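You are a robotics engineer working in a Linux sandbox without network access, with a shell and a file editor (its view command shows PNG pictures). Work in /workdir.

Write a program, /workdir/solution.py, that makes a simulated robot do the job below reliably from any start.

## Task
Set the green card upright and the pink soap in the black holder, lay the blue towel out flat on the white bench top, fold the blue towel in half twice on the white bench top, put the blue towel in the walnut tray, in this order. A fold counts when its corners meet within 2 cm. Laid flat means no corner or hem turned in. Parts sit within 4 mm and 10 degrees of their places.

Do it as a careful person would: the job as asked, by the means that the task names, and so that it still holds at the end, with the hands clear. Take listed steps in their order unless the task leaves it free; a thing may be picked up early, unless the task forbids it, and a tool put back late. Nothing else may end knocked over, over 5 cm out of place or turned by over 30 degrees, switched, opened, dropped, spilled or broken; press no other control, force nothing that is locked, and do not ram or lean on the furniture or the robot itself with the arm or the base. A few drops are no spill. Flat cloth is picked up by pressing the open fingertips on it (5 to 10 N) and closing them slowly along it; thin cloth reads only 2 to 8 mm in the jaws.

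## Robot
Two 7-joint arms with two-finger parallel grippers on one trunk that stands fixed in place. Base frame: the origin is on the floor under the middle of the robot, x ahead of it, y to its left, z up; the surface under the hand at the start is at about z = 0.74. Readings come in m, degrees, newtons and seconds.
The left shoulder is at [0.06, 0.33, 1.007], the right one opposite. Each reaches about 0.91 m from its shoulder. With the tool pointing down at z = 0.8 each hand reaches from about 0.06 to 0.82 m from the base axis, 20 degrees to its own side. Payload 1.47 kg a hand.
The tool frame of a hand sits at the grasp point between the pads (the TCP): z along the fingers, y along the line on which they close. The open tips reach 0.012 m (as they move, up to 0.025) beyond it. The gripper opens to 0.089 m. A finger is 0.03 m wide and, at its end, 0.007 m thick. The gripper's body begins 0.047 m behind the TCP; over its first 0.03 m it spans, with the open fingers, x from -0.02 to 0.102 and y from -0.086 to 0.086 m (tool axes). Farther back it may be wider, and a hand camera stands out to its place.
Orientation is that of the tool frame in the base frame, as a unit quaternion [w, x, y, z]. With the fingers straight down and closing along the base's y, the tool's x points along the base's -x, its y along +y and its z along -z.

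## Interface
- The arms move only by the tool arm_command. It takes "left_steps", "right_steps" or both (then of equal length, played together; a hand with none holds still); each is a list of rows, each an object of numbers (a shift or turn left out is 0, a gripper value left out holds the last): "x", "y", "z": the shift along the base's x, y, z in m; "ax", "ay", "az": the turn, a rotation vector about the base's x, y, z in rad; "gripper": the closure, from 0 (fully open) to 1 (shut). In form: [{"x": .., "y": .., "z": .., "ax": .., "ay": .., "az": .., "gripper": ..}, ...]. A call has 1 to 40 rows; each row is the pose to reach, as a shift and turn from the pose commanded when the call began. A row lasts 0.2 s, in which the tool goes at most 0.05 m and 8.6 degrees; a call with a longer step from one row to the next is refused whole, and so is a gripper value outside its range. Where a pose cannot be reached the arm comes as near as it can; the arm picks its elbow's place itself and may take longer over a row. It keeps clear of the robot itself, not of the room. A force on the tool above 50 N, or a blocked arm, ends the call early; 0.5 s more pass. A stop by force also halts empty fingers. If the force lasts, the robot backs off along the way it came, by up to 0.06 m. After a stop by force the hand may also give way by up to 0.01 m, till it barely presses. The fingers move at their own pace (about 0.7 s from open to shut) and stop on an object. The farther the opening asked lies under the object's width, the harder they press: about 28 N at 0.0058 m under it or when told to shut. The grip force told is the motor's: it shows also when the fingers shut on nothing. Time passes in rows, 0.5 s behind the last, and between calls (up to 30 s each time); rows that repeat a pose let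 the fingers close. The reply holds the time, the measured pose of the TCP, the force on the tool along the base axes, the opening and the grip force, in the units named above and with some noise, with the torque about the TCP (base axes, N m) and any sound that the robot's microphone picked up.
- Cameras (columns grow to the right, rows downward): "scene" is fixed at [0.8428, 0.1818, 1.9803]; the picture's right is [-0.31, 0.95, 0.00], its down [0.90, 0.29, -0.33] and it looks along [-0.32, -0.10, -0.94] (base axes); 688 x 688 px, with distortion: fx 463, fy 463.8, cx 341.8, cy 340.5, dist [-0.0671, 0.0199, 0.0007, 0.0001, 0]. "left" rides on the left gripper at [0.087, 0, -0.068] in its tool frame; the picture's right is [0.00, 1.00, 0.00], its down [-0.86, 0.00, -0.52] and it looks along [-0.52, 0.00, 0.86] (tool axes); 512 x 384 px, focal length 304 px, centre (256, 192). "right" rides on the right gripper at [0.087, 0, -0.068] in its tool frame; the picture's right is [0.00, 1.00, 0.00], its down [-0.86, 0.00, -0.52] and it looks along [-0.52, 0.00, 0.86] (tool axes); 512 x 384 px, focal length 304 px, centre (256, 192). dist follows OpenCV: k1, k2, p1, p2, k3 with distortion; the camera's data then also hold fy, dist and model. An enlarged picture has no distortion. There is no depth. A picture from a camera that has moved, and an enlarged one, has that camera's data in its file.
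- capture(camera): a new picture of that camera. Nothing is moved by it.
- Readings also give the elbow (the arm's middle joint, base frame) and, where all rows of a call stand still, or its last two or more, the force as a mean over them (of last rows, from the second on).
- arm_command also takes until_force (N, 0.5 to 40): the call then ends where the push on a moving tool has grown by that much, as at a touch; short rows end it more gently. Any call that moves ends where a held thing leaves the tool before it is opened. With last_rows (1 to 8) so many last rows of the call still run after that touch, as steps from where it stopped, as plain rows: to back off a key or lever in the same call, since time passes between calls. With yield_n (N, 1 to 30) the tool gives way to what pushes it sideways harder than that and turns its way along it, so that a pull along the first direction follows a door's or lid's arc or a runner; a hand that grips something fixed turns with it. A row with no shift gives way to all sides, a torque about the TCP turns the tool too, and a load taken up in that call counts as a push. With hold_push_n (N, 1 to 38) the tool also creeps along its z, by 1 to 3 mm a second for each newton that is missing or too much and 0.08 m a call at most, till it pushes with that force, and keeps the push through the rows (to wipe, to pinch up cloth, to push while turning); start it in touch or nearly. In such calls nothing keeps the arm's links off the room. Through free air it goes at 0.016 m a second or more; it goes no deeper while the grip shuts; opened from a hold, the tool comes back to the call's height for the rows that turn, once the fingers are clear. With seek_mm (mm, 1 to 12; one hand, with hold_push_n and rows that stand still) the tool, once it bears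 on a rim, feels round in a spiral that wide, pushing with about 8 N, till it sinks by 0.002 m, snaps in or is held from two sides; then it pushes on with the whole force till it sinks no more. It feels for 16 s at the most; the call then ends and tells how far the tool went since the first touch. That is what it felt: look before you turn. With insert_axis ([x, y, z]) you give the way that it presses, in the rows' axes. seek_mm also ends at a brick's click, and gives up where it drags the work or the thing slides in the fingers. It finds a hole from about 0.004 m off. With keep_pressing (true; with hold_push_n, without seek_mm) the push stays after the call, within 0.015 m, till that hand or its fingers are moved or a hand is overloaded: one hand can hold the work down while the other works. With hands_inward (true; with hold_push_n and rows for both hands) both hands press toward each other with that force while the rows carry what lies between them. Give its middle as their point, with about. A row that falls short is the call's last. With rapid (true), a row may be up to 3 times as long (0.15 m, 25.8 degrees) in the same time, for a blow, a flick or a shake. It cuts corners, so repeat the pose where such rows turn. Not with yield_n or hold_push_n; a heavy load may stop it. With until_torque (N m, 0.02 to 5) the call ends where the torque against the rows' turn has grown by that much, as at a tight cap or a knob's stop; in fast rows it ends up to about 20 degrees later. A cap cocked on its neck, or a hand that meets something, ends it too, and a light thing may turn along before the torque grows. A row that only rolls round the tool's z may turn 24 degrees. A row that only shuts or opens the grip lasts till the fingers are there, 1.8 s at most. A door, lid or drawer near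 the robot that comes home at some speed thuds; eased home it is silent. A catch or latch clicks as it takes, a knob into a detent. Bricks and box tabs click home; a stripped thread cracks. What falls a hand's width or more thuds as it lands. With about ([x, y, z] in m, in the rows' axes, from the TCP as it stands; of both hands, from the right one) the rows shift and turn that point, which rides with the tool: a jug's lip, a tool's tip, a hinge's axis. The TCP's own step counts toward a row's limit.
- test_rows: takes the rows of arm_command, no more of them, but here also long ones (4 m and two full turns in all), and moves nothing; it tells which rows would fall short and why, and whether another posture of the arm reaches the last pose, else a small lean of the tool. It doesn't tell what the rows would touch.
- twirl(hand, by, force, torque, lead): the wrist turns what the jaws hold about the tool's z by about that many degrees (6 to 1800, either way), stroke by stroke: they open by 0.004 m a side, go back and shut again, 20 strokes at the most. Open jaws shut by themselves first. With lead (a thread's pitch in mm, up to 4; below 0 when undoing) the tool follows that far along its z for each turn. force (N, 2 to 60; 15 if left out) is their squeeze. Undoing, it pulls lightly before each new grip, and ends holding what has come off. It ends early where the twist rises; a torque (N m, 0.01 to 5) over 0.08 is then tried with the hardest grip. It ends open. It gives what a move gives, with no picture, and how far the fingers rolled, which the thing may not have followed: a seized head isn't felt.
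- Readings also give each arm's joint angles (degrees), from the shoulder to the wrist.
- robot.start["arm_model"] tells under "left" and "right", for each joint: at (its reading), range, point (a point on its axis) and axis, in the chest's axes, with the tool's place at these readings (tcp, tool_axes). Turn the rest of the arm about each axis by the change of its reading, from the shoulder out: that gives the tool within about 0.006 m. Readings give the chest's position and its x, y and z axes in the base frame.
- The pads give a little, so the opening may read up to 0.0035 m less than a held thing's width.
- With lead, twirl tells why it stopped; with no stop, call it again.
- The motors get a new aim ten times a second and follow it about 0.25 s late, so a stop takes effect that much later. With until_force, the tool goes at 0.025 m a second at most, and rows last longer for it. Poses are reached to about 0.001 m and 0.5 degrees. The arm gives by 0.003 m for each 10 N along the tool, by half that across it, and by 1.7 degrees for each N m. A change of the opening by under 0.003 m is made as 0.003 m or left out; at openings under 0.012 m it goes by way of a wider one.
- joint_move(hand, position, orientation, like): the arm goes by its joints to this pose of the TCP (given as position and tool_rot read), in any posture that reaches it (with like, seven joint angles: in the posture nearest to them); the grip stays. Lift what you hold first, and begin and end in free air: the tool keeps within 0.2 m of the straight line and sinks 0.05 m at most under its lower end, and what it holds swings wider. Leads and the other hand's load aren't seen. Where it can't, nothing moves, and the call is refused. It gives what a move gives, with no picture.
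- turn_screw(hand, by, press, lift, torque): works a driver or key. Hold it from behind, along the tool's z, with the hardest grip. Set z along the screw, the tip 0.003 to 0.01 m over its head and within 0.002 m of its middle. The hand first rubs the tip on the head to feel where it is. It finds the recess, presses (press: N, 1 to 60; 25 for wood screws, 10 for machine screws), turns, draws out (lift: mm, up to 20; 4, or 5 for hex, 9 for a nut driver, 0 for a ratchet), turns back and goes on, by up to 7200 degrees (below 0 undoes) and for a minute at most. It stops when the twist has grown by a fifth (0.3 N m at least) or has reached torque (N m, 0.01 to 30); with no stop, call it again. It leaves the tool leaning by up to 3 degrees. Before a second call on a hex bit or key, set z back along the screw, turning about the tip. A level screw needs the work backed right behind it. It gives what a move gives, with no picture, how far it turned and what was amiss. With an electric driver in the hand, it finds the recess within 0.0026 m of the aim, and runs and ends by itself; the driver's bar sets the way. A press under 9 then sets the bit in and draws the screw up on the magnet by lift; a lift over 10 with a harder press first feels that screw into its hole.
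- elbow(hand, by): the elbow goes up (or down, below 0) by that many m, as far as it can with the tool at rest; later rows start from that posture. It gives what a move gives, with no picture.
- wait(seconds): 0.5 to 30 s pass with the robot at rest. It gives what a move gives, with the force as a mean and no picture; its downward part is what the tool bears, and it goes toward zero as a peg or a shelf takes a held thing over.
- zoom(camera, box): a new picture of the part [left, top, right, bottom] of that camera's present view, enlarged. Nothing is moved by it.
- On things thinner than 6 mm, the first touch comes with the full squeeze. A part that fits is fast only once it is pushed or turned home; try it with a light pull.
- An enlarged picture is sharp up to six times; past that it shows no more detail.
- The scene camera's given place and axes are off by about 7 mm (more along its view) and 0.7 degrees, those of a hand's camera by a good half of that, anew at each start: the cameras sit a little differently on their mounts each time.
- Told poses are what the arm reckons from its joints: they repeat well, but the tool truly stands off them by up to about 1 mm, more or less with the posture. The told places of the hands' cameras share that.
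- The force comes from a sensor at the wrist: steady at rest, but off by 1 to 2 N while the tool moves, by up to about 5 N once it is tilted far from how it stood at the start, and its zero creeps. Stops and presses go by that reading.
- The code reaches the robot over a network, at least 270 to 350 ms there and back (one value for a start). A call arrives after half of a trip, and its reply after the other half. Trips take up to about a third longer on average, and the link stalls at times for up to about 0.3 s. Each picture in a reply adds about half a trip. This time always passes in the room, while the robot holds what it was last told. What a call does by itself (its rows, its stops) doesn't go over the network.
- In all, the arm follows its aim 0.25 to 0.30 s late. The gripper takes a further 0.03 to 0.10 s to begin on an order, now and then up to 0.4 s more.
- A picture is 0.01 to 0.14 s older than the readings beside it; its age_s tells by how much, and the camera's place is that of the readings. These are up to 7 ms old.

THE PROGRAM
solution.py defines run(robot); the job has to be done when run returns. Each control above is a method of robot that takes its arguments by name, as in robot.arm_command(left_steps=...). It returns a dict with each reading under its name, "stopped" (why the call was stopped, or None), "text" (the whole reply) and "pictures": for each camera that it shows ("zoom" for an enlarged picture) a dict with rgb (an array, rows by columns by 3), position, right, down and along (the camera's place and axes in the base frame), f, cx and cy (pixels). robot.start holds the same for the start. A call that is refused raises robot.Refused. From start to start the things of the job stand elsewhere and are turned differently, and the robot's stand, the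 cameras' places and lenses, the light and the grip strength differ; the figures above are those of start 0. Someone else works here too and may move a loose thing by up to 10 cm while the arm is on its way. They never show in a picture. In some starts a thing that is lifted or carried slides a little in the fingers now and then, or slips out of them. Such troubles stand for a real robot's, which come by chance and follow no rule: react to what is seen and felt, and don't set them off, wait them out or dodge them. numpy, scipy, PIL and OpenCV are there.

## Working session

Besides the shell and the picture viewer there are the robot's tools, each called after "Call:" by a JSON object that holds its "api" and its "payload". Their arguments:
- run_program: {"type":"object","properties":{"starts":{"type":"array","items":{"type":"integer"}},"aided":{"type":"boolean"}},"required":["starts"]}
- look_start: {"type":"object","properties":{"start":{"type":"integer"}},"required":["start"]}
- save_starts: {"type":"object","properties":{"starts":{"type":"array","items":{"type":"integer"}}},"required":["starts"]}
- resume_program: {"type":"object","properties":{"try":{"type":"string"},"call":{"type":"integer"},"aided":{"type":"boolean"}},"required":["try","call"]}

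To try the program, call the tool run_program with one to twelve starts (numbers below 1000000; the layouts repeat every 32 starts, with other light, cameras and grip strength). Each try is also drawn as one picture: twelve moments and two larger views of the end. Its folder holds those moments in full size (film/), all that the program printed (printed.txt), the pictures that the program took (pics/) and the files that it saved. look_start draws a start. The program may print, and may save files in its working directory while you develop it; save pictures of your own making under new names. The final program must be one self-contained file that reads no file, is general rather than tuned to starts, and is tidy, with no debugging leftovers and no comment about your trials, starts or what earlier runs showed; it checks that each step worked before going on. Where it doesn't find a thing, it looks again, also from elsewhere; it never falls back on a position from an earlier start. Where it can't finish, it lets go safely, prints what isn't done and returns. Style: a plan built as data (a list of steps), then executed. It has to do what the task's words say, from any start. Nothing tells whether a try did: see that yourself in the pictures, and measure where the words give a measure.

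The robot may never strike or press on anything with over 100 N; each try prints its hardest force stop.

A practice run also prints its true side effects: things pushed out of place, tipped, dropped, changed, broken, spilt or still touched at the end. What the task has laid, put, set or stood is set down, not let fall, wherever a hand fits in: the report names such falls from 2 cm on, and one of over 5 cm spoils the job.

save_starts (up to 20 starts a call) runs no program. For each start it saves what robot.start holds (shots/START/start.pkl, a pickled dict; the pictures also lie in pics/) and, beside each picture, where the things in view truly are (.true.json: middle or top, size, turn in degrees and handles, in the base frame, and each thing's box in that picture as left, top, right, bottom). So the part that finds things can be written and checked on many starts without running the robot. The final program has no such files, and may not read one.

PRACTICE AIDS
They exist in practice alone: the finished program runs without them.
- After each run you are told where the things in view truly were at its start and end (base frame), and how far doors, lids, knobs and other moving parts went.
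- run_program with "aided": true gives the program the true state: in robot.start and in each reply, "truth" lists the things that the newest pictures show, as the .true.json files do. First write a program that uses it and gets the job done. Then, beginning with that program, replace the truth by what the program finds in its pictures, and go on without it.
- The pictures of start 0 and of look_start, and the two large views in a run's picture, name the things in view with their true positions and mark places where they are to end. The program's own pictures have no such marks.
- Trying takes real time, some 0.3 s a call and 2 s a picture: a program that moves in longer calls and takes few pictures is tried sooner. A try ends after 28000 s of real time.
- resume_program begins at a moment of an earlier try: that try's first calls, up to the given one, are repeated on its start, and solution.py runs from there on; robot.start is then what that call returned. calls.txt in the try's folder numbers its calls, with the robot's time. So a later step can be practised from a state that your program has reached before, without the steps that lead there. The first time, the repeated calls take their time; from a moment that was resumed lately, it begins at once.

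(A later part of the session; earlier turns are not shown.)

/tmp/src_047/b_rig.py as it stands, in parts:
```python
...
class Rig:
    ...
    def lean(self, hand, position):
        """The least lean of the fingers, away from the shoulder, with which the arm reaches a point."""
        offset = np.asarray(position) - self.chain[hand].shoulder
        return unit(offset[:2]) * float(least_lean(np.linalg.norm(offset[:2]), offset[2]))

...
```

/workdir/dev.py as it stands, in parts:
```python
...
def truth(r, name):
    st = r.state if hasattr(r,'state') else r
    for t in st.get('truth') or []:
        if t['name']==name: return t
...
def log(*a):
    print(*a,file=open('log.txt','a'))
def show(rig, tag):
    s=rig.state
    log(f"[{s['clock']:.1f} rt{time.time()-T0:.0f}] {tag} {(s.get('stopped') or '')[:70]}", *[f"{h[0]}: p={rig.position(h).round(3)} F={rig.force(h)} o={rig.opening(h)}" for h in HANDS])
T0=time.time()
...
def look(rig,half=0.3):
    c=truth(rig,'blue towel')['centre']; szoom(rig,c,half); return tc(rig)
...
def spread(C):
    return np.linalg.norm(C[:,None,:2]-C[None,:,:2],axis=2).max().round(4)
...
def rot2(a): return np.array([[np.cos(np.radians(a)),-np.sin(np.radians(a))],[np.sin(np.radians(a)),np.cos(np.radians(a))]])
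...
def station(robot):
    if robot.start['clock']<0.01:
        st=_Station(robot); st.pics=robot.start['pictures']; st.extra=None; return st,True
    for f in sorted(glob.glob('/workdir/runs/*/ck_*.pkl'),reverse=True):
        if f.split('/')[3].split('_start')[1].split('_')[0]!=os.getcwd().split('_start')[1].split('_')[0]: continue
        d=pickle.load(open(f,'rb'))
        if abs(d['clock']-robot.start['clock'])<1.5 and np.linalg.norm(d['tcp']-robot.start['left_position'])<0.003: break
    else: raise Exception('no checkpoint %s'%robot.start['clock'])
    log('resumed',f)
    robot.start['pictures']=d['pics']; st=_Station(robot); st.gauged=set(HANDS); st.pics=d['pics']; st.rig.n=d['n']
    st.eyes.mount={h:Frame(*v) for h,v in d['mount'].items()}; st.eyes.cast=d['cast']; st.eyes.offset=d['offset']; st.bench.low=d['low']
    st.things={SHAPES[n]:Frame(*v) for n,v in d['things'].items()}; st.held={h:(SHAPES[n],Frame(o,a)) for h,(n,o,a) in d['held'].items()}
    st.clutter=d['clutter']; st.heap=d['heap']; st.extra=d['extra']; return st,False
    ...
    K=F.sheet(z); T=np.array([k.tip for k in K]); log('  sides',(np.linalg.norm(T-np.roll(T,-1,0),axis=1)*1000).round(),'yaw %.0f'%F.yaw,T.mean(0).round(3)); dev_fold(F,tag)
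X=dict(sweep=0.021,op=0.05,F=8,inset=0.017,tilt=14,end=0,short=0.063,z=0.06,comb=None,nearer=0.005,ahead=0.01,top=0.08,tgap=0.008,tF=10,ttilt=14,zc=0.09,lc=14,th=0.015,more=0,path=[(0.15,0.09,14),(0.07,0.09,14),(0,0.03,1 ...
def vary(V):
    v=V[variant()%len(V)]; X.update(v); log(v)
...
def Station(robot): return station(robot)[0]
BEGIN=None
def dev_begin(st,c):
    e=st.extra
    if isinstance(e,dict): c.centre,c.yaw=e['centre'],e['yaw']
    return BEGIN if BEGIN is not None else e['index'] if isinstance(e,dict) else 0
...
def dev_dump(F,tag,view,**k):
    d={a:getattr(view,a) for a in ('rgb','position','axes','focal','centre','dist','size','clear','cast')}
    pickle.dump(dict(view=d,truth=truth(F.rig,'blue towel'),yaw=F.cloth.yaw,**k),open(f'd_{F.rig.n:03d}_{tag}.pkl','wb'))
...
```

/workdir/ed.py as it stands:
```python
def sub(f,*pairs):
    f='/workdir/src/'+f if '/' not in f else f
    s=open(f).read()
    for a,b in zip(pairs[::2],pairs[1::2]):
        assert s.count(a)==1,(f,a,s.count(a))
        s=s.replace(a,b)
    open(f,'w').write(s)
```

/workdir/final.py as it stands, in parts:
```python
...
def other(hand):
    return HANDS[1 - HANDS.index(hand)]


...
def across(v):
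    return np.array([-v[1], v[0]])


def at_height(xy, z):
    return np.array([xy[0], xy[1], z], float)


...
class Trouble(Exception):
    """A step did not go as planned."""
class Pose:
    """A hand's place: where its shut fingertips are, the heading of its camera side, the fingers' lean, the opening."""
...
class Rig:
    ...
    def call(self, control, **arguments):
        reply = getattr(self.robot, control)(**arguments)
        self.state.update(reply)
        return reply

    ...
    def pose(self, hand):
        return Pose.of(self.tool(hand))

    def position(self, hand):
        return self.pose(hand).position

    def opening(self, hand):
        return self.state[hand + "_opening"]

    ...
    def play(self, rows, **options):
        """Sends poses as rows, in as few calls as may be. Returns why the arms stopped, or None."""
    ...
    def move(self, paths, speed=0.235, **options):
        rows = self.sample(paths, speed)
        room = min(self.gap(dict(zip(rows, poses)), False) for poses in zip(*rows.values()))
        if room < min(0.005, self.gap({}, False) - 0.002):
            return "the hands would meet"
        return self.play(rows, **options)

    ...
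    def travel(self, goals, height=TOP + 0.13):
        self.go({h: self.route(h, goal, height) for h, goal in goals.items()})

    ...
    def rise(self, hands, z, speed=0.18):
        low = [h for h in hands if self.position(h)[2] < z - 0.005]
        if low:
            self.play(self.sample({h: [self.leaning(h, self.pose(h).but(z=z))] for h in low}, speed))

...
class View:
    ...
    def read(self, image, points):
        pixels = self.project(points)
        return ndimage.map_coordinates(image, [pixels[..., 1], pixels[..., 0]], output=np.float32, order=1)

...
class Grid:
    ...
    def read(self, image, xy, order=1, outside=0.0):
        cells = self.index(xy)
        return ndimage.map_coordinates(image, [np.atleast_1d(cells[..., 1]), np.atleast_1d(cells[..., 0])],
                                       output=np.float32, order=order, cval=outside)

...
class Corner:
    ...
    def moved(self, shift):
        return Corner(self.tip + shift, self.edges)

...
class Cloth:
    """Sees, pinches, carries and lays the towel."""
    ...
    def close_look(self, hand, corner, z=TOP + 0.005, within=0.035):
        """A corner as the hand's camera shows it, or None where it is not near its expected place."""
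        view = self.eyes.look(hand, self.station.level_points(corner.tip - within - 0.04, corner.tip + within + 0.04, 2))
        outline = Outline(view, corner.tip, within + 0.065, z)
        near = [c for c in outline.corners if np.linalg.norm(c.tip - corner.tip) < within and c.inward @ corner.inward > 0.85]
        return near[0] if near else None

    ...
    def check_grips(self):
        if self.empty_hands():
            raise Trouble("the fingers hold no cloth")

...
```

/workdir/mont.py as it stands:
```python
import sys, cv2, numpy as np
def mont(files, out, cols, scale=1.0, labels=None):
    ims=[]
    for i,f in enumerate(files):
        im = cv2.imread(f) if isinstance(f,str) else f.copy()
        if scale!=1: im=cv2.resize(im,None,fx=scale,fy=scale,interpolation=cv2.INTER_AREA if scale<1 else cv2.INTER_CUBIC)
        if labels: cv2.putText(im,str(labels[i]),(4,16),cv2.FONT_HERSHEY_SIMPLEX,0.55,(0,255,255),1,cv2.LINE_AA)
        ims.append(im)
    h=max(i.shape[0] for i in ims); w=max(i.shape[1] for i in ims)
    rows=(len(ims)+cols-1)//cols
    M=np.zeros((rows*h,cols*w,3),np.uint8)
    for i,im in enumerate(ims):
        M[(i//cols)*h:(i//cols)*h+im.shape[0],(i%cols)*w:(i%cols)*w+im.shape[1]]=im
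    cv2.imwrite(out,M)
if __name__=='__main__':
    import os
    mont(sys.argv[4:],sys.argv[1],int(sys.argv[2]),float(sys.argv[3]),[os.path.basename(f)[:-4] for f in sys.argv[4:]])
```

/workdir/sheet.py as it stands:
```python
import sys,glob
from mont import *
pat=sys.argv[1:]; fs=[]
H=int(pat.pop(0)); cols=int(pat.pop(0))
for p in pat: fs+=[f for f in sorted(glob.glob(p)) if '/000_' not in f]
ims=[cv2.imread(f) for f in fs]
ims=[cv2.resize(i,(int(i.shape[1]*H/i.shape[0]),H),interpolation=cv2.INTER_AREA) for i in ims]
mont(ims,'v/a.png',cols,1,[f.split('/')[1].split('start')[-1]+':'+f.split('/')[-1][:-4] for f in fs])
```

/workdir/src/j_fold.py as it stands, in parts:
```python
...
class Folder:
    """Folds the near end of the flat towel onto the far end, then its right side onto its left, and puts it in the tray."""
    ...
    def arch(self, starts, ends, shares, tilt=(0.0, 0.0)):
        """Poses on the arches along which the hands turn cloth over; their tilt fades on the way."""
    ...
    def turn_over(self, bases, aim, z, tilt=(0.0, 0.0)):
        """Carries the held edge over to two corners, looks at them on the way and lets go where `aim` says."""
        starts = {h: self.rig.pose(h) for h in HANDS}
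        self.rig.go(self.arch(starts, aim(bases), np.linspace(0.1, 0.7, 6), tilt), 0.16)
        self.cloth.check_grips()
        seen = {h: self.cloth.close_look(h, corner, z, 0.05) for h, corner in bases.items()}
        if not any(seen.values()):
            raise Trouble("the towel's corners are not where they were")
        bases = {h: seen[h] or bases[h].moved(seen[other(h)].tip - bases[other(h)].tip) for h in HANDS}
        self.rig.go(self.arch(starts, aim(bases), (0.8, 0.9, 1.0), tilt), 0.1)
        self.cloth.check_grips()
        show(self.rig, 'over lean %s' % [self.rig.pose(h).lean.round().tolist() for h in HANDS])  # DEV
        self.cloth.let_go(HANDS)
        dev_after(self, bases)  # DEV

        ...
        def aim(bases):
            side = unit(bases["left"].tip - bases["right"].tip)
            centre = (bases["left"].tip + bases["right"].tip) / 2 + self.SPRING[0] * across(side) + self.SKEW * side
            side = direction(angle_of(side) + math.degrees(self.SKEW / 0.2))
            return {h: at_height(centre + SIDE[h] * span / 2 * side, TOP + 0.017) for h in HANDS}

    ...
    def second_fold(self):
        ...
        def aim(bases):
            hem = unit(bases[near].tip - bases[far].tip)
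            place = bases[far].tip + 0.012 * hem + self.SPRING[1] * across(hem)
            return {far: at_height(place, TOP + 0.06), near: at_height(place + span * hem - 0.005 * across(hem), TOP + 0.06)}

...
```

```bash
cd /workdir; for r in runs/05[2-9]_* runs/06*_* runs/07[0-6]_*; do echo "== $r"; grep -E "^\{|layers|top-base" $r/log.txt | cut -c1-200; done
```

```text
== runs/052_start57
== runs/053_start57
[278 rt136] down layers [[0, 0], [-10, 9], [-11, -38], [-15, -37]] z [3, 10, 36, 52] # [3, 0, 2, 1] SPREAD 47.0 open 0.29 top 0.793
[292 rt153] FOLD2 layers [[0, 0], [-10, 9], [-15, 9], [-10, -32]] z [3, 9, 15, 19] # [3, 0, 1, 2] SPREAD 41.4 open 0.28 top 0.785
== runs/054_start57
{}
[276 rt91] down layers [[0, 0], [-10, 9], [-13, -36], [-19, -34]] z [3, 10, 39, 53] # [3, 0, 2, 1] SPREAD 45.1 open 0.28 top 0.796
[290 rt111] FOLD2 layers [[0, 0], [-10, 10], [-16, 12], [-12, -9]] z [3, 9, 15, 21] # [3, 0, 1, 2] SPREAD 21.4 open 0.28 top 0.788
== runs/055_start57
{'sweep': 0, 'comb': [(0, 0, 0.03), (0.01, 0, 0.04), (0.06, 0.004, 0.04)]}
[272 rt63] down layers [[0, 0], [-11, 9], [-11, -38], [-15, -37]] z [3, 10, 37, 54] # [3, 0, 2, 1] SPREAD 47.0 open 0.29 top 0.794
[288 rt90] FOLD2 layers [[0, 0], [-10, 10], [-14, 10], [-12, -15]] z [3, 9, 15, 22] # [3, 0, 1, 2] SPREAD 25.1 open 0.28 top 0.785
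== runs/056_start57
{'comb': [(0, 0, 0.03), (0.01, 0, 0.04), (0.06, 0.004, 0.04)]}
[278 rt95] down layers [[0, 0], [-9, 10], [-15, -33], [-20, -32]] z [3, 10, 38, 54] # [3, 0, 2, 1] SPREAD 43.4 open 0.27 top 0.795
[294 rt119] FOLD2 layers [[0, 0], [-9, 10], [-17, 12], [-14, -8]] z [3, 10, 15, 24] # [3, 0, 1, 2] SPREAD 20.8 open 0.28 top 0.789
== runs/057_start57
{'end': -20, 'short': 0.05, 'z': 0.03, 'comb': [(0, 0, 0.02), (0.02, 0.01, 0.02), (0.05, 0.015, 0.02)]}
[278 rt85] down layers [[0, 0], [-10, 9], [-4, -50], [-12, -45]] z [3, 10, 37, 50] # [3, 0, 2, 1] SPREAD 59.3 open 0.28 top 0.79
[289 rt107] FOLD2 layers [[0, 0], [-10, 8], [-3, -17], [-1, -32]] z [3, 10, 14, 21] # [3, 0, 1, 2] SPREAD 41.0 open 0.28 top 0.777
== runs/058_start57
== runs/059_start57
{'zi': 0.028, 'push': 0, 'x0': 0.085, 'inx': 0.022}
[291 rt4] before layers [[0, 0], [-10, 10], [-16, 12], [-12, -9]] z [3, 9, 15, 21] # [3, 0, 1, 2] SPREAD 21.4 open 0.28 top 0.788
== runs/060_start57
{'zi': 0.023, 'push': 0, 'x0': 0.085, 'inx': 0.022}
[291 rt4] before layers [[0, 0], [-10, 10], [-16, 12], [-12, -9]] z [3, 9, 15, 21] # [3, 0, 1, 2] SPREAD 21.4 open 0.28 top 0.788
[308 rt27] after layers [[0, 0], [-12, 7], [-19, 8], [-9, -6]] z [3, 9, 14, 20] # [3, 0, 1, 2] SPREAD 20.6 open 0.27 top 0.789
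== runs/061_start57
{'zi': 0.024, 'push': 2, 'x0': 0.075, 'inx': 0.022}
[291 rt4] before layers [[0, 0], [-10, 10], [-16, 12], [-12, -9]] z [3, 9, 15, 21] # [3, 0, 1, 2] SPREAD 21.4 open 0.28 top 0.788
[307 rt26] after layers [[0, 0], [-11, 8], [-18, 10], [-12, -9]] z [3, 9, 14, 21] # [3, 0, 1, 2] SPREAD 20.6 open 0.28 top 0.788
== runs/062_start57
{'zi': 0.026, 'push': 0, 'x0': 0.125, 'inx': 0.03}
[291 rt4] before layers [[0, 0], [-10, 10], [-16, 12], [-12, -9]] z [3, 9, 15, 21] # [3, 0, 1, 2] SPREAD 21.4 open 0.28 top 0.788
[308 rt29] after layers [[0, 0], [-12, 6], [-19, 7], [-9, -9]] z [3, 9, 14, 20] # [3, 0, 1, 2] SPREAD 20.2 open 0.28 top 0.787
== runs/063_start57
{}
[278 rt82] down layers [[0, 0], [-9, 10], [-18, -34], [-21, -33]] z [3, 10, 41, 54] # [3, 0, 2, 1] SPREAD 44.9 open 0.27 top 0.796
[295 rt106] FOLD2 layers [[0, 0], [-9, 10], [-14, 13], [-11, -15]] z [3, 9, 14, 22] # [3, 0, 1, 2] SPREAD 28.2 open 0.28 top 0.787
== runs/064_start57
{'op': 0.04, 'inset': 0.012, 'sweep': 0.016, 'short': 0.038}
[273 rt60] down layers [[0, 0], [-10, 9], [-11, -29], [-14, -27]] z [3, 10, 37, 52] # [3, 0, 2, 1] SPREAD 38.0 open 0.27 top 0.798
[291 rt85] FOLD2 layers [[0, 0], [-10, 9], [-11, 15], [-9, -13]] z [3, 9, 14, 22] # [3, 0, 1, 2] SPREAD 28.1 open 0.27 top 0.779
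== runs/065_start57
{'comb': [(0, 0, 0.016), (0, 0, 0.016), (0.02, 0.035, 0.016)]}
[278 rt84] down layers [[0, 0], [-9, 10], [-17, -33], [-22, -32]] z [3, 10, 37, 54] # [3, 0, 2, 1] SPREAD 44.0 open 0.27 top 0.796
[297 rt113] FOLD2 layers [[0, 0], [-8, 11], [-24, 23], [-24, 7]] z [3, 10, 14, 22] # [3, 0, 1, 2] SPREAD 33.2 open 0.28 top 0.776
== runs/066_start57
{'z': 0.06, 'short': 0.045}
[278 rt77] down layers [[0, 0], [-10, 9], [-15, -35], [-18, -34]] z [3, 10, 62, 79] # [3, 0, 2, 1] SPREAD 44.3 open 0.25 top 0.821
[297 rt104] FOLD2 layers [[0, 0], [16, -37], [6, -28], [-1, -8]] z [3, 3, 9, 14] # [1, 3, 0, 2] SPREAD 40.3 open 0.28 top 0.777
== runs/067_start57
{'short': 0.04, 'z': 0.03, 'comb': [(0, 0, 0.02), (0, 0, 0.02), (0.05, 0.015, 0.02)]}
[276 rt76] down layers [[0, 0], [-9, 10], [-17, -25], [-21, -23]] z [3, 11, 37, 49] # [3, 0, 2, 1] SPREAD 35.9 open 0.27 top 0.791
[298 rt110] FOLD2 layers [[0, 0], [-7, 12], [-14, 20], [-18, 1]] z [3, 10, 13, 20] # [3, 0, 1, 2] SPREAD 24.4 open 0.28 top 0.792
== runs/068_start57
{'z': 0.06, 'short': 0.07}
[277 rt86] down layers [[0, 0], [-10, 9], [-7, -58], [-3, -60]] z [3, 12, 78, 67] # [3, 0, 1, 2] SPREAD 69.4 open 0.27 top 0.82
[294 rt105] FOLD2 layers [[0, 0], [-10, 9], [-4, 0], [-4, -11]] z [3, 9, 13, 21] # [3, 0, 1, 2] SPREAD 20.9 open 0.27 top 0.78
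== runs/069_start57
{'z': 0.05, 'short': 0.06}
[277 rt79] down layers [[0, 0], [-10, 9], [-7, -49], [-3, -50]] z [3, 11, 69, 52] # [3, 0, 1, 2] SPREAD 59.4 open 0.27 top 0.809
[295 rt103] FOLD2 layers [[0, 0], [-10, 9], [-4, 4], [-4, -10]] z [3, 9, 12, 23] # [3, 0, 1, 2] SPREAD 19.9 open 0.27 top 0.783
== runs/070_start57
{'z': 0.07, 'short': 0.08}
[278 rt81] down layers [[0, 0], [-10, 9], [-9, -67], [-4, -68]] z [3, 12, 89, 70] # [3, 0, 1, 2] SPREAD 77.3 open 0.26 top 0.829
[295 rt104] FOLD2 layers [[0, 0], [-10, 9], [-5, -2], [-6, -12]] z [3, 10, 14, 22] # [3, 0, 1, 2] SPREAD 21.4 open 0.26 top 0.784
== runs/071_start57
{'z': 0.06, 'short': 0.07, 'sweep': 0}
[273 rt62] down layers [[0, 0], [-11, 9], [-1, -60], [-2, -66]] z [3, 11, 77, 55] # [3, 0, 1, 2] SPREAD 75.7 open 0.27 top 0.819
[292 rt84] FOLD2 layers [[0, 0], [-11, 9], [-3, 1], [1, -18]] z [3, 9, 14, 21] # [3, 0, 1, 2] SPREAD 29.5 open 0.27 top 0.783
== runs/072_start57
{}
[318 rt173] down layers [[0, 0], [-12, 6], [-1, -18], [1, -31]] z [3, 8, 27, 43] # [3, 0, 1, 2] SPREAD 39.2 open 0.24 top 0.843
[320 rt184] down layers [[0, 0], [-11, 1], [-5, -25], [-4, -42]] z [35, 45, 38, 37] # [3, 0, 1, 2] SPREAD 43.9 open 0.26 top 0.799
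[330 rt198] TRAY layers [[0, 0], [-10, 2], [-4, -24], [-4, -41]] z [36, 45, 38, 37] # [3, 0, 1, 2] SPREAD 43.5 open 0.27 top 0.799
== runs/073_start57
{}
== runs/074_start57
{'more': 14}
== runs/075_start57
{'ttilt': 18, 'more': 12, 'tgap': 0.012}
== runs/076_start57
{'ttilt': 10, 'more': 20, 'top': 0.07}
```

```bash
cd /workdir; cat runs/087_start57/calls.txt | sed -n 112,142p | cut -c1-150; python3 sheet.py 380 3 runs/087_start57/pics/1{49,54,55,59}_zoom.png runs/087_start57/pics/16[0-9]_zoom.png; ls runs/087_start57/pics/1[4-7]?_*.png
```

```text
112 252.3 s zoom
113 253.1 s zoom
114 253.8 s zoom
115 254.3 s zoom
116 260.4 s arm_command
117 263.2 s arm_command
118 263.6 s zoom
119 264.1 s zoom
120 266.0 s arm_command
121 274.2 s arm_command
122 277.2 s arm_command
123 277.5 s zoom
124 278.1 s zoom
125 280.3 s arm_command
126 282.0 s arm_command
127 283.6 s arm_command
128 283.9 s zoom
129 284.4 s zoom
130 289.9 s arm_command
131 292.6 s arm_command
132 294.3 s joint_move
133 294.6 s zoom
134 295.4 s zoom
135 296.1 s zoom
136 296.8 s zoom
137 297.3 s zoom
138 297.9 s zoom
139 298.5 s zoom
140 299.1 s zoom
141 299.9 s zoom
142 305.4 s arm_command
runs/087_start57/pics/140_zoom.png
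runs/087_start57/pics/141_zoom.png
runs/087_start57/pics/142_zoom.png
runs/087_start57/pics/143_zoom.png
runs/087_start57/pics/145_zoom.png
runs/087_start57/pics/148_zoom.png
runs/087_start57/pics/149_zoom.png
runs/087_start57/pics/154_zoom.png
runs/087_start57/pics/155_zoom.png
runs/087_start57/pics/159_zoom.png
runs/087_start57/pics/160_zoom.png
runs/087_start57/pics/165_zoom.png
runs/087_start57/pics/166_zoom.png
runs/087_start57/pics/167_zoom.png
runs/087_start57/pics/168_zoom.png
runs/087_start57/pics/169_zoom.png
runs/087_start57/pics/170_zoom.png
runs/087_start57/pics/171_zoom.png
runs/087_start57/pics/172_zoom.png
runs/087_start57/pics/173_zoom.png
runs/087_start57/pics/176_zoom.png
```

View /workdir/v/a.png

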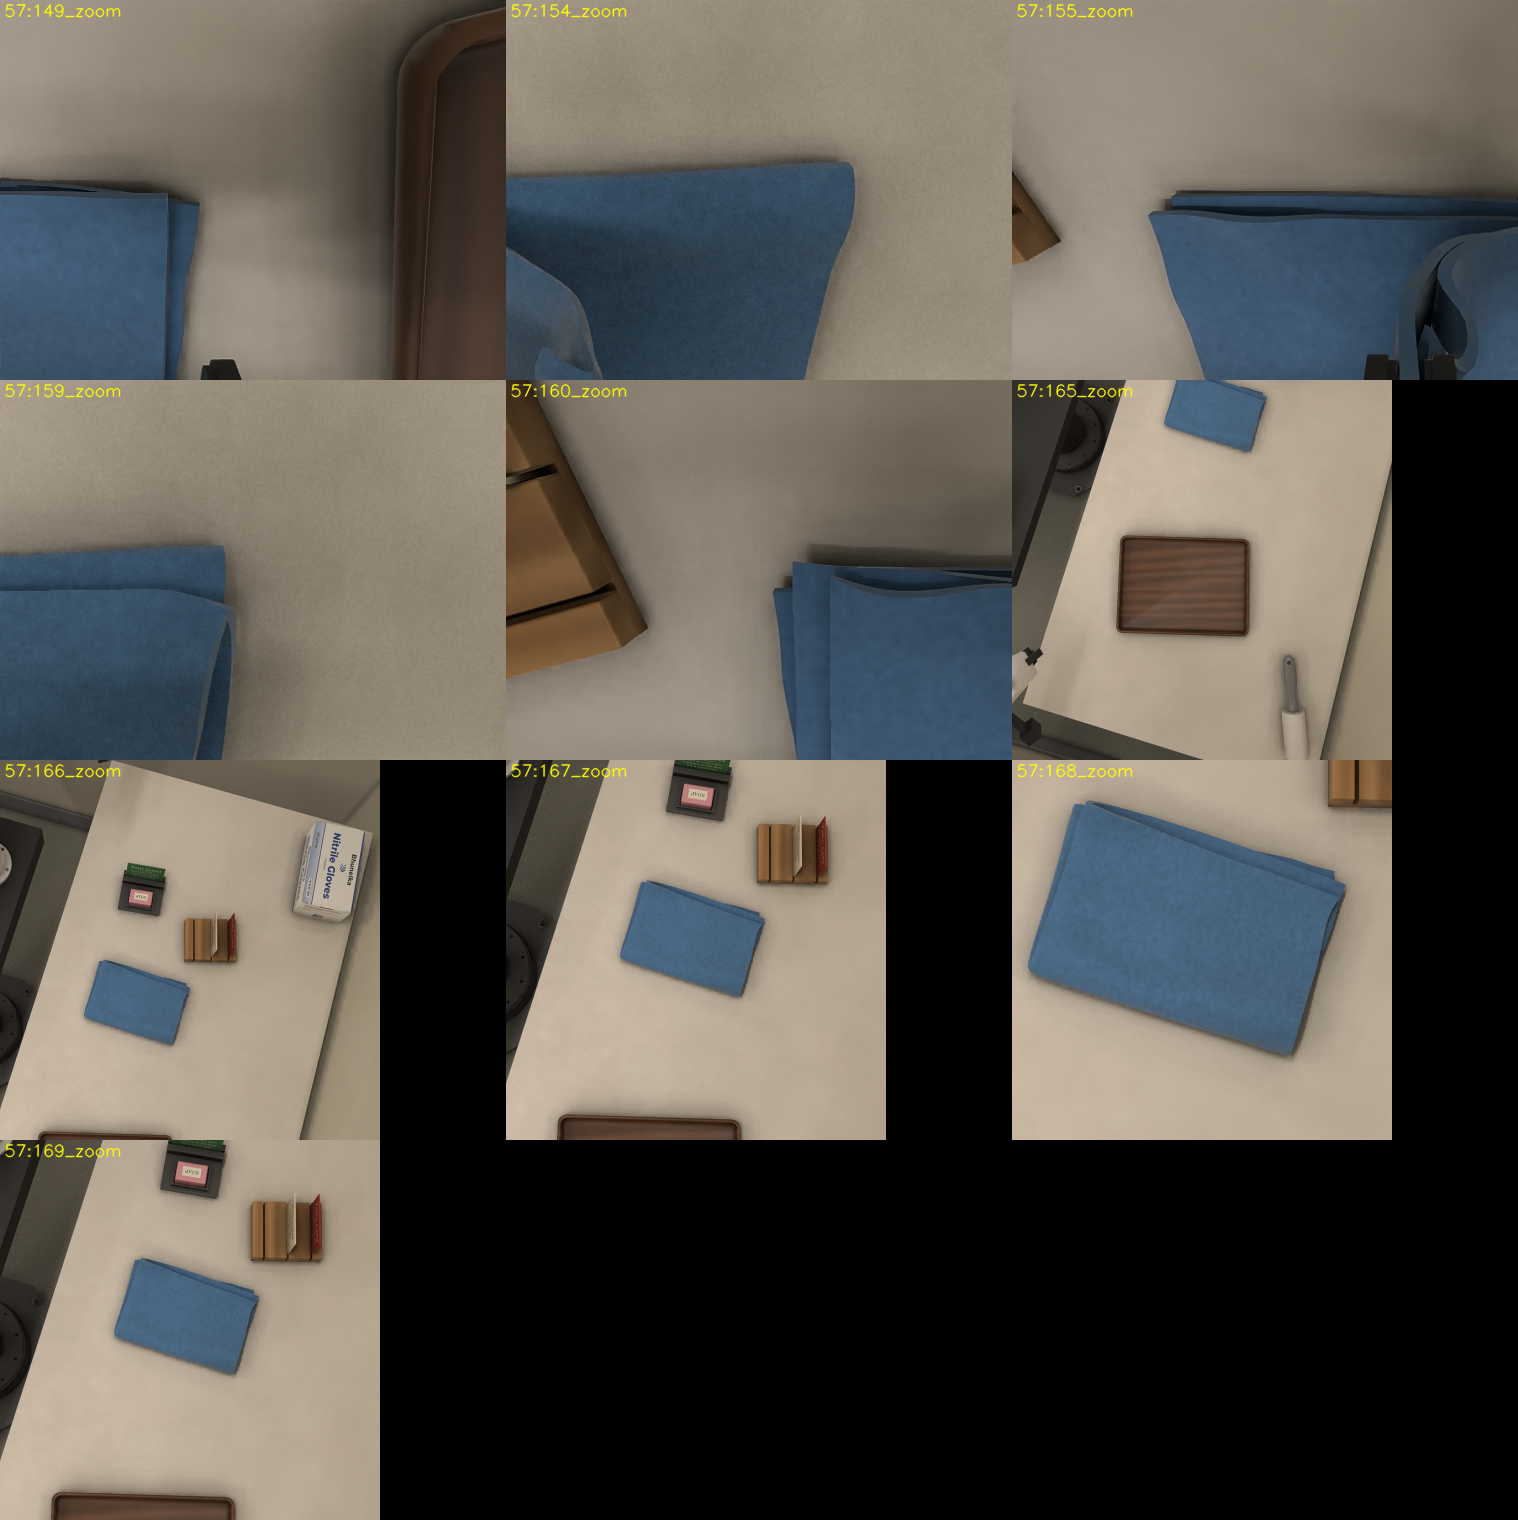

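```bash
cd /workdir; cat >> dev.py <<'EOF'
def lay(rig,tag,order=None):
    t=truth(rig,'blue towel'); C=np.array(t['own_corners']); o=np.array(order if order is not None else np.argsort(C[:,2]))
    log(f'[{rig.state["clock"]:.0f} rt{time.time()-T0:.0f}]',tag,'base',(C[o[0],:2]*1000).round(1).tolist(),'rel',((C[o]-C[o[0]])[1:,:2]*1000).round().astype(int).tolist(),'z',((C[o,2]-TOP)*1000).round().astype(int).tolist(),'SPREAD %.1f'%(spread(C)*1000),'top',t['top_z'])
    return C[o]
class Stop(BaseException): pass
EOF
cat > solution.py <<'EOF'
exec(open('/workdir/dev.py').read())
def run(robot):
    st,_=station(robot); rig=st.rig; h='right'; O=[3,0,1,2]
    rig.call('capture',camera='scene'); C=lay(rig,'start',O)
    for F,d,inx,iny in ((1.5,0.01,0.03,0.025),(4,0.01,0.03,0.025),(1.5,-0.01,0.03,0.05),(1,0.01,0.03,0.10)):
        P=Pose(at_height(C[3,:2]+(-inx,-iny),TOP+0.05),0,opening=0.0)
        rig.travel({h:P},TOP+0.06)
        rig.move({h:[P.but(z=TOP+0.018)]},0.02,until_force=F); show(rig,'touch')
        Q=rig.pose(h)
        rig.play({h:[Q.but((0,d*s,0)) for s in (0,0.2,0.4,0.6,0.8,1,1)]}); show(rig,'slid')
        rig.call('capture',camera=h); lay(rig,'held',O)
        rig.rise([h],TOP+0.09); rig.call('capture',camera=h); C=lay(rig,f'F{F} d{d}',O)
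EOF
```

```text
(no output)
```

Call:
{"api": "resume_program", "payload": {"try": "087_start57", "call": 140, "aided": true}}

```text
start 57: the program crashed; ended at 299 s after 0 calls; force stops 0; side effects: none; picture: runs/088_start57/film.png
truly, at the start (base frame, m): black holder middle [0.454, 0.364, 0.755], turned 7.0 degrees; green card middle [0.608, 0.286, 0.783], turned -75.0 degrees; pink soap middle [0.418, 0.2, 0.749], turned -164.0 degrees; blue towel middle [0.457, 0.03, 0.761], its own corners [[0.387, 0.034, 0.743], [0.47, -0.077, 0.743], [0.591, 0.126, 0.743], [0.344, 0.035, 0.766]], 28% lying open; white bench top top [0.629, 0.0, 0.74], turned -90.0 degrees; tray top [0.563, -0.332, 0.745], turned -75.0 degrees; cream card middle [0.648, 0.297, 0.783], turned -75.0 degrees; oak card rack middle [0.649, 0.297, 0.751], turned -75.0 degrees; red card middle [0.689, 0.309, 0.783], turned -75.0 degrees; walnut tray middle [0.563, -0.332, 0.752], turned -75.0 degrees
truly, at the end (base frame, m): black holder middle [0.454, 0.364, 0.755], turned 7.0 degrees; green card middle [0.45, 0.398, 0.791], turned 7.0 degrees; pink soap middle [0.456, 0.346, 0.765], turned -173.0 degrees; blue towel middle [0.52, 0.101, 0.752], its own corners [[0.621, 0.177, 0.75], [0.632, 0.168, 0.753], [0.629, 0.153, 0.761], [0.627, 0.169, 0.743]], 27% lying open; white bench top top [0.629, 0.0, 0.74], turned -90.0 degrees; tray top [0.563, -0.332, 0.745], turned -75.0 degrees; walnut tray middle [0.563, -0.332, 0.752], turned -75.0 degrees
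Traceback (most recent call last):
  File "solution.py", line 3, in run
    st,_=station(robot); rig=st.rig; h='right'; O=[3,0,1,2]
         ~~~~~~~^^^^^^^
  File "<string>", line 136, in station
Exception: no checkpoint 299.1
```

```bash
cd /workdir; cut -c1-230 runs/088*/log.txt
```

```text
cut: 'runs/088*/log.txt': No such file or directory
```

```bash
cd /workdir; python3 - <<'EOF'
from ed import sub
sub('/workdir/dev.py',"if abs(d['clock']-robot.start['clock'])<1.5 and np.linalg.norm(d['tcp']-robot.start['left_position'])<0.003: break",
"if (CK in f if CK else -0.6<robot.start['clock']-d['clock']<7 and np.linalg.norm(d['tcp']-robot.start['left_position'])<0.003): break")
sub('/workdir/dev.py',"BEGIN=None\n","BEGIN=None; CK=None\n")
EOF
cat ed.py
```

```text
def sub(f,*pairs):
    f='/workdir/src/'+f if '/' not in f else f
    s=open(f).read()
    for a,b in zip(pairs[::2],pairs[1::2]):
        assert s.count(a)==1,(f,a,s.count(a))
        s=s.replace(a,b)
    open(f,'w').write(s)
```

Call:
{"api": "resume_program", "payload": {"try": "087_start57", "call": 140, "aided": true}}

```text
start 57: the program ran to its end; ended at 341 s after 25 calls; force stops 0; side effects: none; picture: runs/089_start57/film.png
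truly, at the start (base frame, m): black holder middle [0.454, 0.364, 0.755], turned 7.0 degrees; green card middle [0.608, 0.286, 0.783], turned -75.0 degrees; pink soap middle [0.418, 0.2, 0.749], turned -164.0 degrees; blue towel middle [0.457, 0.03, 0.761], its own corners [[0.387, 0.034, 0.743], [0.47, -0.077, 0.743], [0.591, 0.126, 0.743], [0.344, 0.035, 0.766]], 28% lying open; white bench top top [0.629, 0.0, 0.74], turned -90.0 degrees; tray top [0.563, -0.332, 0.745], turned -75.0 degrees; cream card middle [0.648, 0.297, 0.783], turned -75.0 degrees; oak card rack middle [0.649, 0.297, 0.751], turned -75.0 degrees; red card middle [0.689, 0.309, 0.783], turned -75.0 degrees; walnut tray middle [0.563, -0.332, 0.752], turned -75.0 degrees
truly, at the end (base frame, m): black holder middle [0.454, 0.364, 0.755], turned 7.0 degrees; green card middle [0.45, 0.398, 0.791], turned 7.0 degrees; pink soap middle [0.456, 0.346, 0.765], turned -173.0 degrees; blue towel middle [0.521, 0.11, 0.751], its own corners [[0.616, 0.194, 0.75], [0.628, 0.186, 0.753], [0.626, 0.171, 0.76], [0.622, 0.186, 0.743]], 27% lying open; white bench top top [0.629, 0.0, 0.74], turned -90.0 degrees; tray top [0.563, -0.332, 0.745], turned -75.0 degrees; cream card middle [0.649, 0.297, 0.783], turned -75.0 degrees; oak card rack middle [0.649, 0.298, 0.751], turned -75.0 degrees; red card middle [0.689, 0.309, 0.783], turned -75.0 degrees; walnut tray middle [0.563, -0.332, 0.752], turned -75.0 degrees
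```

```bash
cd /workdir; cut -c1-230 runs/089*/log.txt | sed 's/ l: p=.* r: / r: /'
```

```text
resumed /workdir/runs/087_start57/ck_140.pkl
[299 rt3] start base [627.0, 169.0] rel [[-6, 8], [5, -1], [2, -16]] z [3, 10, 13, 21] SPREAD 25.3 top 0.775
[307.5 rt14] touch  r: p=[0.599 0.128 0.759] F=[-0.2 -0.1  0.8] o=0.0
[309.7 rt21] slid  r: p=[0.6   0.138 0.758] F=[ 0.2 -0.8  1.2] o=0.0
[310 rt23] held base [625.0, 179.0] rel [[-5, 8], [6, -1], [4, -16]] z [3, 11, 14, 18] SPREAD 25.6 top 0.775
[312 rt31] F1.5 d0.01 base [625.0, 179.0] rel [[-6, 8], [6, -1], [3, -15]] z [3, 10, 13, 20] SPREAD 24.7 top 0.775
[317.1 rt42] touch  r: p=[0.598 0.139 0.758] F=[-0.5 -0.1  0.9] o=0.0
[319.3 rt55] slid  r: p=[0.598 0.148 0.758] F=[ 0.3 -0.4  0.9] o=0.0
[319 rt57] held base [624.0, 188.0] rel [[-6, 7], [5, -1], [4, -16]] z [3, 11, 14, 18] SPREAD 25.1 top 0.775
[321 rt66] F4 d0.01 base [622.0, 189.0] rel [[-6, 8], [6, 0], [4, -15]] z [3, 10, 13, 21] SPREAD 25.1 top 0.775
[325.8 rt72] touch  r: p=[0.597 0.126 0.759] F=[0.1 0.  0.7] o=0.0
[328.1 rt82] slid  r: p=[0.597 0.115 0.758] F=[0.3 0.3 0.7] o=0.0
[328 rt83] held base [625.0, 178.0] rel [[-5, 8], [6, -1], [3, -16]] z [3, 11, 13, 21] SPREAD 25.3 top 0.775
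[330 rt88] F1.5 d-0.01 base [626.0, 178.0] rel [[-6, 8], [6, -1], [3, -15]] z [3, 10, 13, 20] SPREAD 24.7 top 0.775
[335.2 rt97] touch stopped in row 8 (right hand): the force on the tool changed by as muc r: p=[0.599 0.063 0.759] F=[0.  0.2 0.9] o=0.0
[338.2 rt106] slid  r: p=[0.599 0.073 0.759] F=[0.  0.1 0.7] o=0.0
[338 rt108] held base [622.0, 186.0] rel [[-6, 8], [6, 0], [4, -15]] z [3, 10, 13, 20] SPREAD 25.1 top 0.775
[340 rt114] F1 d0.01 base [622.0, 186.0] rel [[-6, 8], [6, 0], [4, -15]] z [3, 10, 13, 20] SPREAD 25.1 top 0.775
```

```bash
cd /workdir; python3 - <<'EOF'
from ed import sub
sub('j_fold.py','''        starts = {h: self.rig.pose(h) for h in HANDS}
        self.rig.go(self.arch(starts, aim(bases), np.linspace(0.1, 0.7, 6), tilt), 0.16)
        self.cloth.check_grips()
        seen = {h: self.cloth.close_look(h, corner, z, 0.05) for h, corner in bases.items()}
        if not any(seen.values()):
            raise Trouble("the towel's corners are not where they were")
        bases = {h: seen[h] or bases[h].moved(seen[other(h)].tip - bases[other(h)].tip) for h in HANDS}
        self.rig.go(self.arch(starts, aim(bases), (0.8, 0.9, 1.0), tilt), 0.1)
        self.cloth.check_grips()
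        show(self.rig, 'over lean %s' % [self.rig.pose(h).lean.round().tolist() for h in HANDS])  # DEV
''','''        starts = {h: self.rig.pose(h) for h in HANDS}
        self.rig.go(self.arch(starts, aim(bases), np.linspace(0.1, 0.7, 6), tilt), 0.16)
        for shares in X['legs']:
            self.cloth.check_grips()
            seen = {h: self.cloth.close_look(h, corner, z, 0.05) for h, corner in bases.items()}
            if not any(seen.values()):
                raise Trouble("the towel's corners are not where they were")
            bases = {h: seen[h] or bases[h].moved(seen[other(h)].tip - bases[other(h)].tip) for h in HANDS}
            self.rig.go(self.arch(starts, aim(bases), shares, tilt), 0.1)
        self.cloth.check_grips()
        dev_over(self, bases)  # DEV
''','''            place = bases[far].tip + 0.012 * hem + self.SPRING[1] * across(hem)
            return {far: at_height(place, TOP + 0.06), near: at_height(place + span * hem - 0.005 * across(hem), TOP + 0.06)}''',
'''            place = bases[far].tip + X['ahead'] * hem + X['short'] * across(hem)
            return {far: at_height(place, TOP + X['z']), near: at_height(place + span * hem - X['nearer'] * across(hem), TOP + X['z'])}''')
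sub('/workdir/dev.py',"ahead=0.01,top","ahead=0.02,legs=((0.8,0.9,1.0),(1.0,)),top")
EOF
cat >> dev.py <<'EOF'
def dev_over(F,bases):
    rig=F.rig
    if not truth(rig,'blue towel'): return
    for h in HANDS if X.get('pics') else []: dev_dump(F,'over_'+h,F.eyes.look(h),base=bases[h].tip,edges=bases[h].edges,hand=rig.position(h))
    C=np.array(truth(rig,'blue towel')['own_corners']); R=rot2(F.cloth.yaw); o=np.argsort(C[:,2]); far=max(HANDS,key=lambda h:rig.position(h)[0])
    if spread(C)<0.15:
        log('  OVER rel',((C[o]-C[o[0]])[1:,:2]@R*1000).round().astype(int).tolist(),'z',((C[o,2]-TOP)*1000).round().astype(int).tolist(),'hands',[((rig.position(h)-C[o[0]])[:2]@R*1000).round().astype(int).tolist() for h in (far,other(far))],'seen',((bases[far].tip-C[o[0],:2])@R*1000).round().tolist(),'base',(C[o[0],:2]*1000).round().tolist(),[rig.opening(h) for h in (far,other(far))])
def fold2_only(robot):
    st,_=station(robot); c=Cloth(st); dev_begin(st,c); F=Folder(c); F.second_fold(); lay(st.rig,'LANDED'); return F
EOF
cat > solution.py <<'EOF'
exec(open('/workdir/dev.py').read())
X.update(pics=1,nearer=0)
def run(robot):
    vary([dict(short=0.058),dict(short=0.058)])
    fold2_only(robot)
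EOF
echo 0 > variant; sed -n 1,205p src/c_view.py
```

```text
# ---------------------------------------------------------------- pictures

class View:
    """A picture with its camera."""

    def __init__(self, picture):
        self.rgb = np.ascontiguousarray(picture["rgb"])
        self.position = np.array(picture["position"], float)
        told = np.column_stack([picture["right"], picture["down"], picture["along"]])
        self.axes = Rotation.from_matrix(told).as_matrix()
        self.focal = np.array([picture["f"], picture.get("fy", picture["f"])], float)
        self.centre = np.array([picture["cx"], picture["cy"]], float) - 0.5
        self.dist = np.array(picture["dist"], float) if "dist" in picture else None
        self.size = np.array(self.rgb.shape[1::-1])
        self.clear = np.ones(self.rgb.shape[:2], np.uint8)
        self.cast = np.ones(3)

    def hide(self, points):
        """Marks the part of the picture that a convex solid covers."""
        hull = cv2.convexHull(np.round(np.clip(self.project(points), -1e4, 1e4)).astype(np.int32))
        cv2.fillConvexPoly(self.clear, hull, 0)

    @cached_property
    def colour(self):
        """The picture smoothed and freed of its colour cast."""
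        return (cv2.GaussianBlur(self.rgb.astype(np.float32), (0, 0), 0.8) + 4.0) / self.cast.astype(np.float32)

    @cached_property
    def red(self):
        return np.log(self.colour[..., 0] / self.colour[..., 1])

    @cached_property
    def blue(self):
        return np.log(self.colour[..., 2] / self.colour[..., 1])

    @cached_property
    def shade(self):
        """Brightness as a share of the brightness round about."""
        bright = self.colour.max(-1)
        step = max(1, round(0.006 * self.focal[0] * abs(self.axes[2, 2]) / (self.position[2] - TOP)))
        coarse = cv2.resize(bright, tuple((self.size // step).tolist()), interpolation=cv2.INTER_AREA)
        around = ndimage.gaussian_filter(ndimage.grey_closing(coarse, 25, mode="nearest"), 3, mode="nearest")
        return bright / cv2.resize(around, tuple(self.size.tolist()))

    def read(self, image, points):
        pixels = self.project(points)
        return ndimage.map_coordinates(image, [pixels[..., 1], pixels[..., 0]], output=np.float32, order=1)

    def project(self, points):
        local = (np.asarray(points, float) - self.position) @ self.axes
        flat = local[..., :2] / np.maximum(local[..., 2:], 1e-4)
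        if self.dist is not None:
            k1, k2, p1, p2, k3 = self.dist
            x, y = flat[..., 0], flat[..., 1]
            r2 = np.minimum(x * x + y * y, 1.5)
            radial = 1 + r2 * (k1 + r2 * (k2 + r2 * k3))
            flat = np.stack([x * radial + 2 * p1 * x * y + p2 * (r2 + 2 * x * x),
                             y * radial + p1 * (r2 + 2 * y * y) + 2 * p2 * x * y], -1)
        return flat * self.focal + self.centre

    def rays(self, pixels):
        flat = (np.asarray(pixels, float) - self.centre) / self.focal
        if self.dist is not None:
            flat = cv2.undistortPoints(flat.reshape(-1, 1, 2), np.eye(3), self.dist).reshape(flat.shape)
        return np.concatenate([flat, np.ones_like(flat[..., :1])], -1) @ self.axes.T

    def onto(self, pixels, z):
        """Where the rays of these pixels meet the level z."""
        rays = self.rays(pixels)
        return self.position + rays * ((z - self.position[2]) / rays[..., 2:])

    def inside(self, pixels, margin=0):
        return np.all((pixels >= margin) & (pixels <= self.size - 1 - margin), -1)


class Grid:
    """A level raster: columns run along x and rows along y."""

    def __init__(self, low, high, cell):
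        self.low, self.cell = np.array(low, float), cell
        self.shape = tuple(np.ceil((np.array(high) - self.low) / cell).astype(int)[::-1])

    def place(self, cells):
        return self.low + np.asarray(cells, float) * self.cell

    def index(self, xy):
        return (np.asarray(xy, float)[..., :2] - self.low) / self.cell

    def places(self, mask):
        return self.place(np.argwhere(mask)[:, ::-1])

    def read(self, image, xy, order=1, outside=0.0):
        cells = self.index(xy)
        return ndimage.map_coordinates(image, [np.atleast_1d(cells[..., 1]), np.atleast_1d(cells[..., 0])],
                                       output=np.float32, order=order, cval=outside)

    def from_above(self, view, z, image=None):
        """The picture laid onto the level z, and where it has pixels."""
        rows, columns = np.mgrid[:self.shape[0], :self.shape[1]]
        points = np.dstack([self.place(np.dstack([columns, rows])), np.full(self.shape, z)])
        pixels = view.project(points).astype(np.float32)
        laid = cv2.remap(view.rgb if image is None else image, pixels[..., 0], pixels[..., 1], cv2.INTER_LINEAR)
        return laid, view.inside(pixels)


class Bench:
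    """The bench top's rectangle."""

    SIZE = np.array([0.69, 1.39])

    def __init__(self, view):
        grid = Grid((-0.1, -1.5), (1.4, 1.5), 0.005)
        laid, seen = grid.from_above(view, TOP)
        light = laid.mean(-1) / np.percentile(laid[seen], 85)
        seen = ndimage.binary_erosion(seen, iterations=5)
        depth, length = np.round(self.SIZE / grid.cell).astype(int)
        rises = [np.clip(4 * ndimage.gaussian_filter(light, 1.6, order=order), -0.2, 0.2) * seen
                 for order in ((0, 1), (1, 0))]
        sides, ends = np.cumsum(rises[0], 0), np.cumsum(rises[1], 1)
        sides, ends = sides[length:] - sides[:-length], ends[:, depth:] - ends[:, :-depth]
        score = sides[:, :-depth] - 0.3 * sides[:, depth:] + ends[:-length] - ends[length:]
        self.low = grid.place(np.unravel_index(np.argmax(score), score.shape)[::-1])

    @property
    def high(self):
        return self.low + self.SIZE

    def margin(self, points):
        """How far inside the edge these points lie."""
        xy = np.asarray(points)[..., :2]
        return np.minimum(xy - self.low, self.high - xy).min(-1)


class Eyes:
    """The three cameras, with what has been learnt of their colour casts and mounts."""

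    FINGERTIPS = np.array([[0.0124, -0.0506, 0.012], [0.0124, 0.0506, 0.012]])

    def __init__(self, rig, pictures):
        self.rig = rig
        self.whole = {camera: View(picture) for camera, picture in pictures.items()}
        self.mount = {h: rig.tool(h).inverse() @ Frame(self.whole[h].position, self.whole[h].axes) for h in HANDS}
        self.cast = {camera: np.ones(3) for camera in pictures}
        self.offset = {camera: np.zeros(3) for camera in pictures}

    def correct(self, camera, view):
        view.cast = self.cast[camera]
        if camera == "scene":
            view.position = view.position + self.offset[camera]
            for solid in self.rig.solids("left") + self.rig.solids("right"):
                view.hide(solid)
            return view
        tool, opening = self.rig.tool(camera), self.rig.opening(camera)
        view.position = view.position + tool.axes @ self.offset[camera]
        for side in (-1, 1):
            inner, tip = side * (opening / 2 - 0.001), tip_reach(opening) + 0.001
            end = box_corners([(-0.017, inner, -0.035), (0.017, inner + side * 0.011, tip)])
            knuckle = box_corners([(-0.02, inner, -0.045), (0.02, inner + side * 0.035, -0.028)])
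            view.hide(tool.outward(np.vstack([end, knuckle])))
        return view

    def look(self, camera, points=None):
        """A new picture, enlarged to the part that holds these points."""
        if points is None:
            return self.correct(camera, View(self.rig.call("capture", camera=camera)["pictures"][camera]))
        whole = copy(self.whole[camera])
        if camera in HANDS:
            frame = self.rig.tool(camera) @ self.mount[camera]
            whole.position, whole.axes = frame.origin, frame.axes
        pixels = np.clip(whole.project(points), 0, whole.size)
        size = whole.size * np.clip(np.max(np.ptp(pixels, axis=0) / whole.size), 1 / 6, 1.0)
        low = np.clip((pixels.min(0) + pixels.max(0) - size) / 2, 0, whole.size - size)
        reply = self.rig.call("zoom", camera=camera, box=np.round(np.r_[low, low + size]).astype(int).tolist())
        return self.correct(camera, View(reply["pictures"]["zoom"]))

    def balance(self, camera, view, points):
        """Takes the colour seen at these points for white."""
        pixels = np.round(view.project(points)).astype(int)
        columns, rows = pixels[view.inside(pixels)].T
        white = np.median(view.rgb[rows, columns], axis=0) + 4.0
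        self.cast[camera] = white / white[1]

    def gauge(self, hand, view):
        """Finds the camera's true place on the hand from the open fingertips, seen against the bare bench."""
        tool, rays = self.rig.tool(hand), []
        for tip in self.FINGERTIPS:
            low = np.round(view.project(tool.outward(tip))).astype(int) - [45, 35]
            part = view.rgb[low[1]:low[1] + 70, low[0]:low[0] + 90].max(-1).astype(np.float32)
            part = cv2.resize(part, None, fx=4, fy=4, interpolation=cv2.INTER_LINEAR)
            labels = ndimage.label(part < (np.percentile(part, 2) + np.median(part)) / 2)[0]
            dark = labels == np.argmax(np.bincount(labels[-1, 60:-60], minlength=2)[1:]) + 1
            top = np.argmax(dark.sum(1) > 24)
            if not 8 < top < 260 or not 40 < dark[top + 7].sum() < 120:
                return False
            pixel = np.array([np.argwhere(dark[top + 2:top + 8])[:, 1].mean() + 0.5, top]) / 4 - 0.5 + low
            rays.append(unit(view.rays(pixel) @ tool.axes))
        normals = np.array([np.eye(3) - np.outer(ray, ray) for ray in rays])
        gaps = np.einsum("nij,nj->ni", normals, self.FINGERTIPS - tool.inward(view.position))
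        offset = np.linalg.solve(normals.sum(0), gaps.sum(0))
        if np.linalg.norm(offset) > 0.025 or np.abs(normals @ offset - gaps).max() > 0.0015:
            return False
        self.offset[hand] = self.offset[hand] + offset
        return True
```

Call:
{"api": "resume_program", "payload": {"try": "087_start57", "call": 114, "aided": true}}

```text
start 57: the program ran to its end; ended at 290 s after 20 calls; force stops 0; side effects: none; picture: runs/090_start57/film.png
truly, at the start (base frame, m): black holder middle [0.454, 0.364, 0.755], turned 7.0 degrees; green card middle [0.608, 0.286, 0.783], turned -75.0 degrees; pink soap middle [0.418, 0.2, 0.749], turned -164.0 degrees; blue towel middle [0.457, 0.03, 0.761], its own corners [[0.387, 0.034, 0.743], [0.47, -0.077, 0.743], [0.591, 0.126, 0.743], [0.344, 0.035, 0.766]], 28% lying open; white bench top top [0.629, 0.0, 0.74], turned -90.0 degrees; tray top [0.563, -0.332, 0.745], turned -75.0 degrees; cream card middle [0.648, 0.297, 0.783], turned -75.0 degrees; oak card rack middle [0.649, 0.297, 0.751], turned -75.0 degrees; red card middle [0.689, 0.309, 0.783], turned -75.0 degrees; walnut tray middle [0.563, -0.332, 0.752], turned -75.0 degrees
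truly, at the end (base frame, m): black holder middle [0.454, 0.364, 0.755], turned 7.0 degrees; green card middle [0.45, 0.398, 0.791], turned 7.0 degrees; pink soap middle [0.456, 0.346, 0.765], turned -173.0 degrees; blue towel middle [0.516, 0.102, 0.751], its own corners [[0.621, 0.176, 0.749], [0.619, 0.179, 0.754], [0.618, 0.161, 0.762], [0.627, 0.169, 0.743]], 28% lying open; white bench top top [0.629, 0.0, 0.74], turned -90.0 degrees; tray top [0.563, -0.332, 0.745], turned -75.0 degrees; cream card middle [0.649, 0.297, 0.783], turned -75.0 degrees; oak card rack middle [0.649, 0.298, 0.751], turned -75.0 degrees; red card middle [0.689, 0.309, 0.783], turned -75.0 degrees
```

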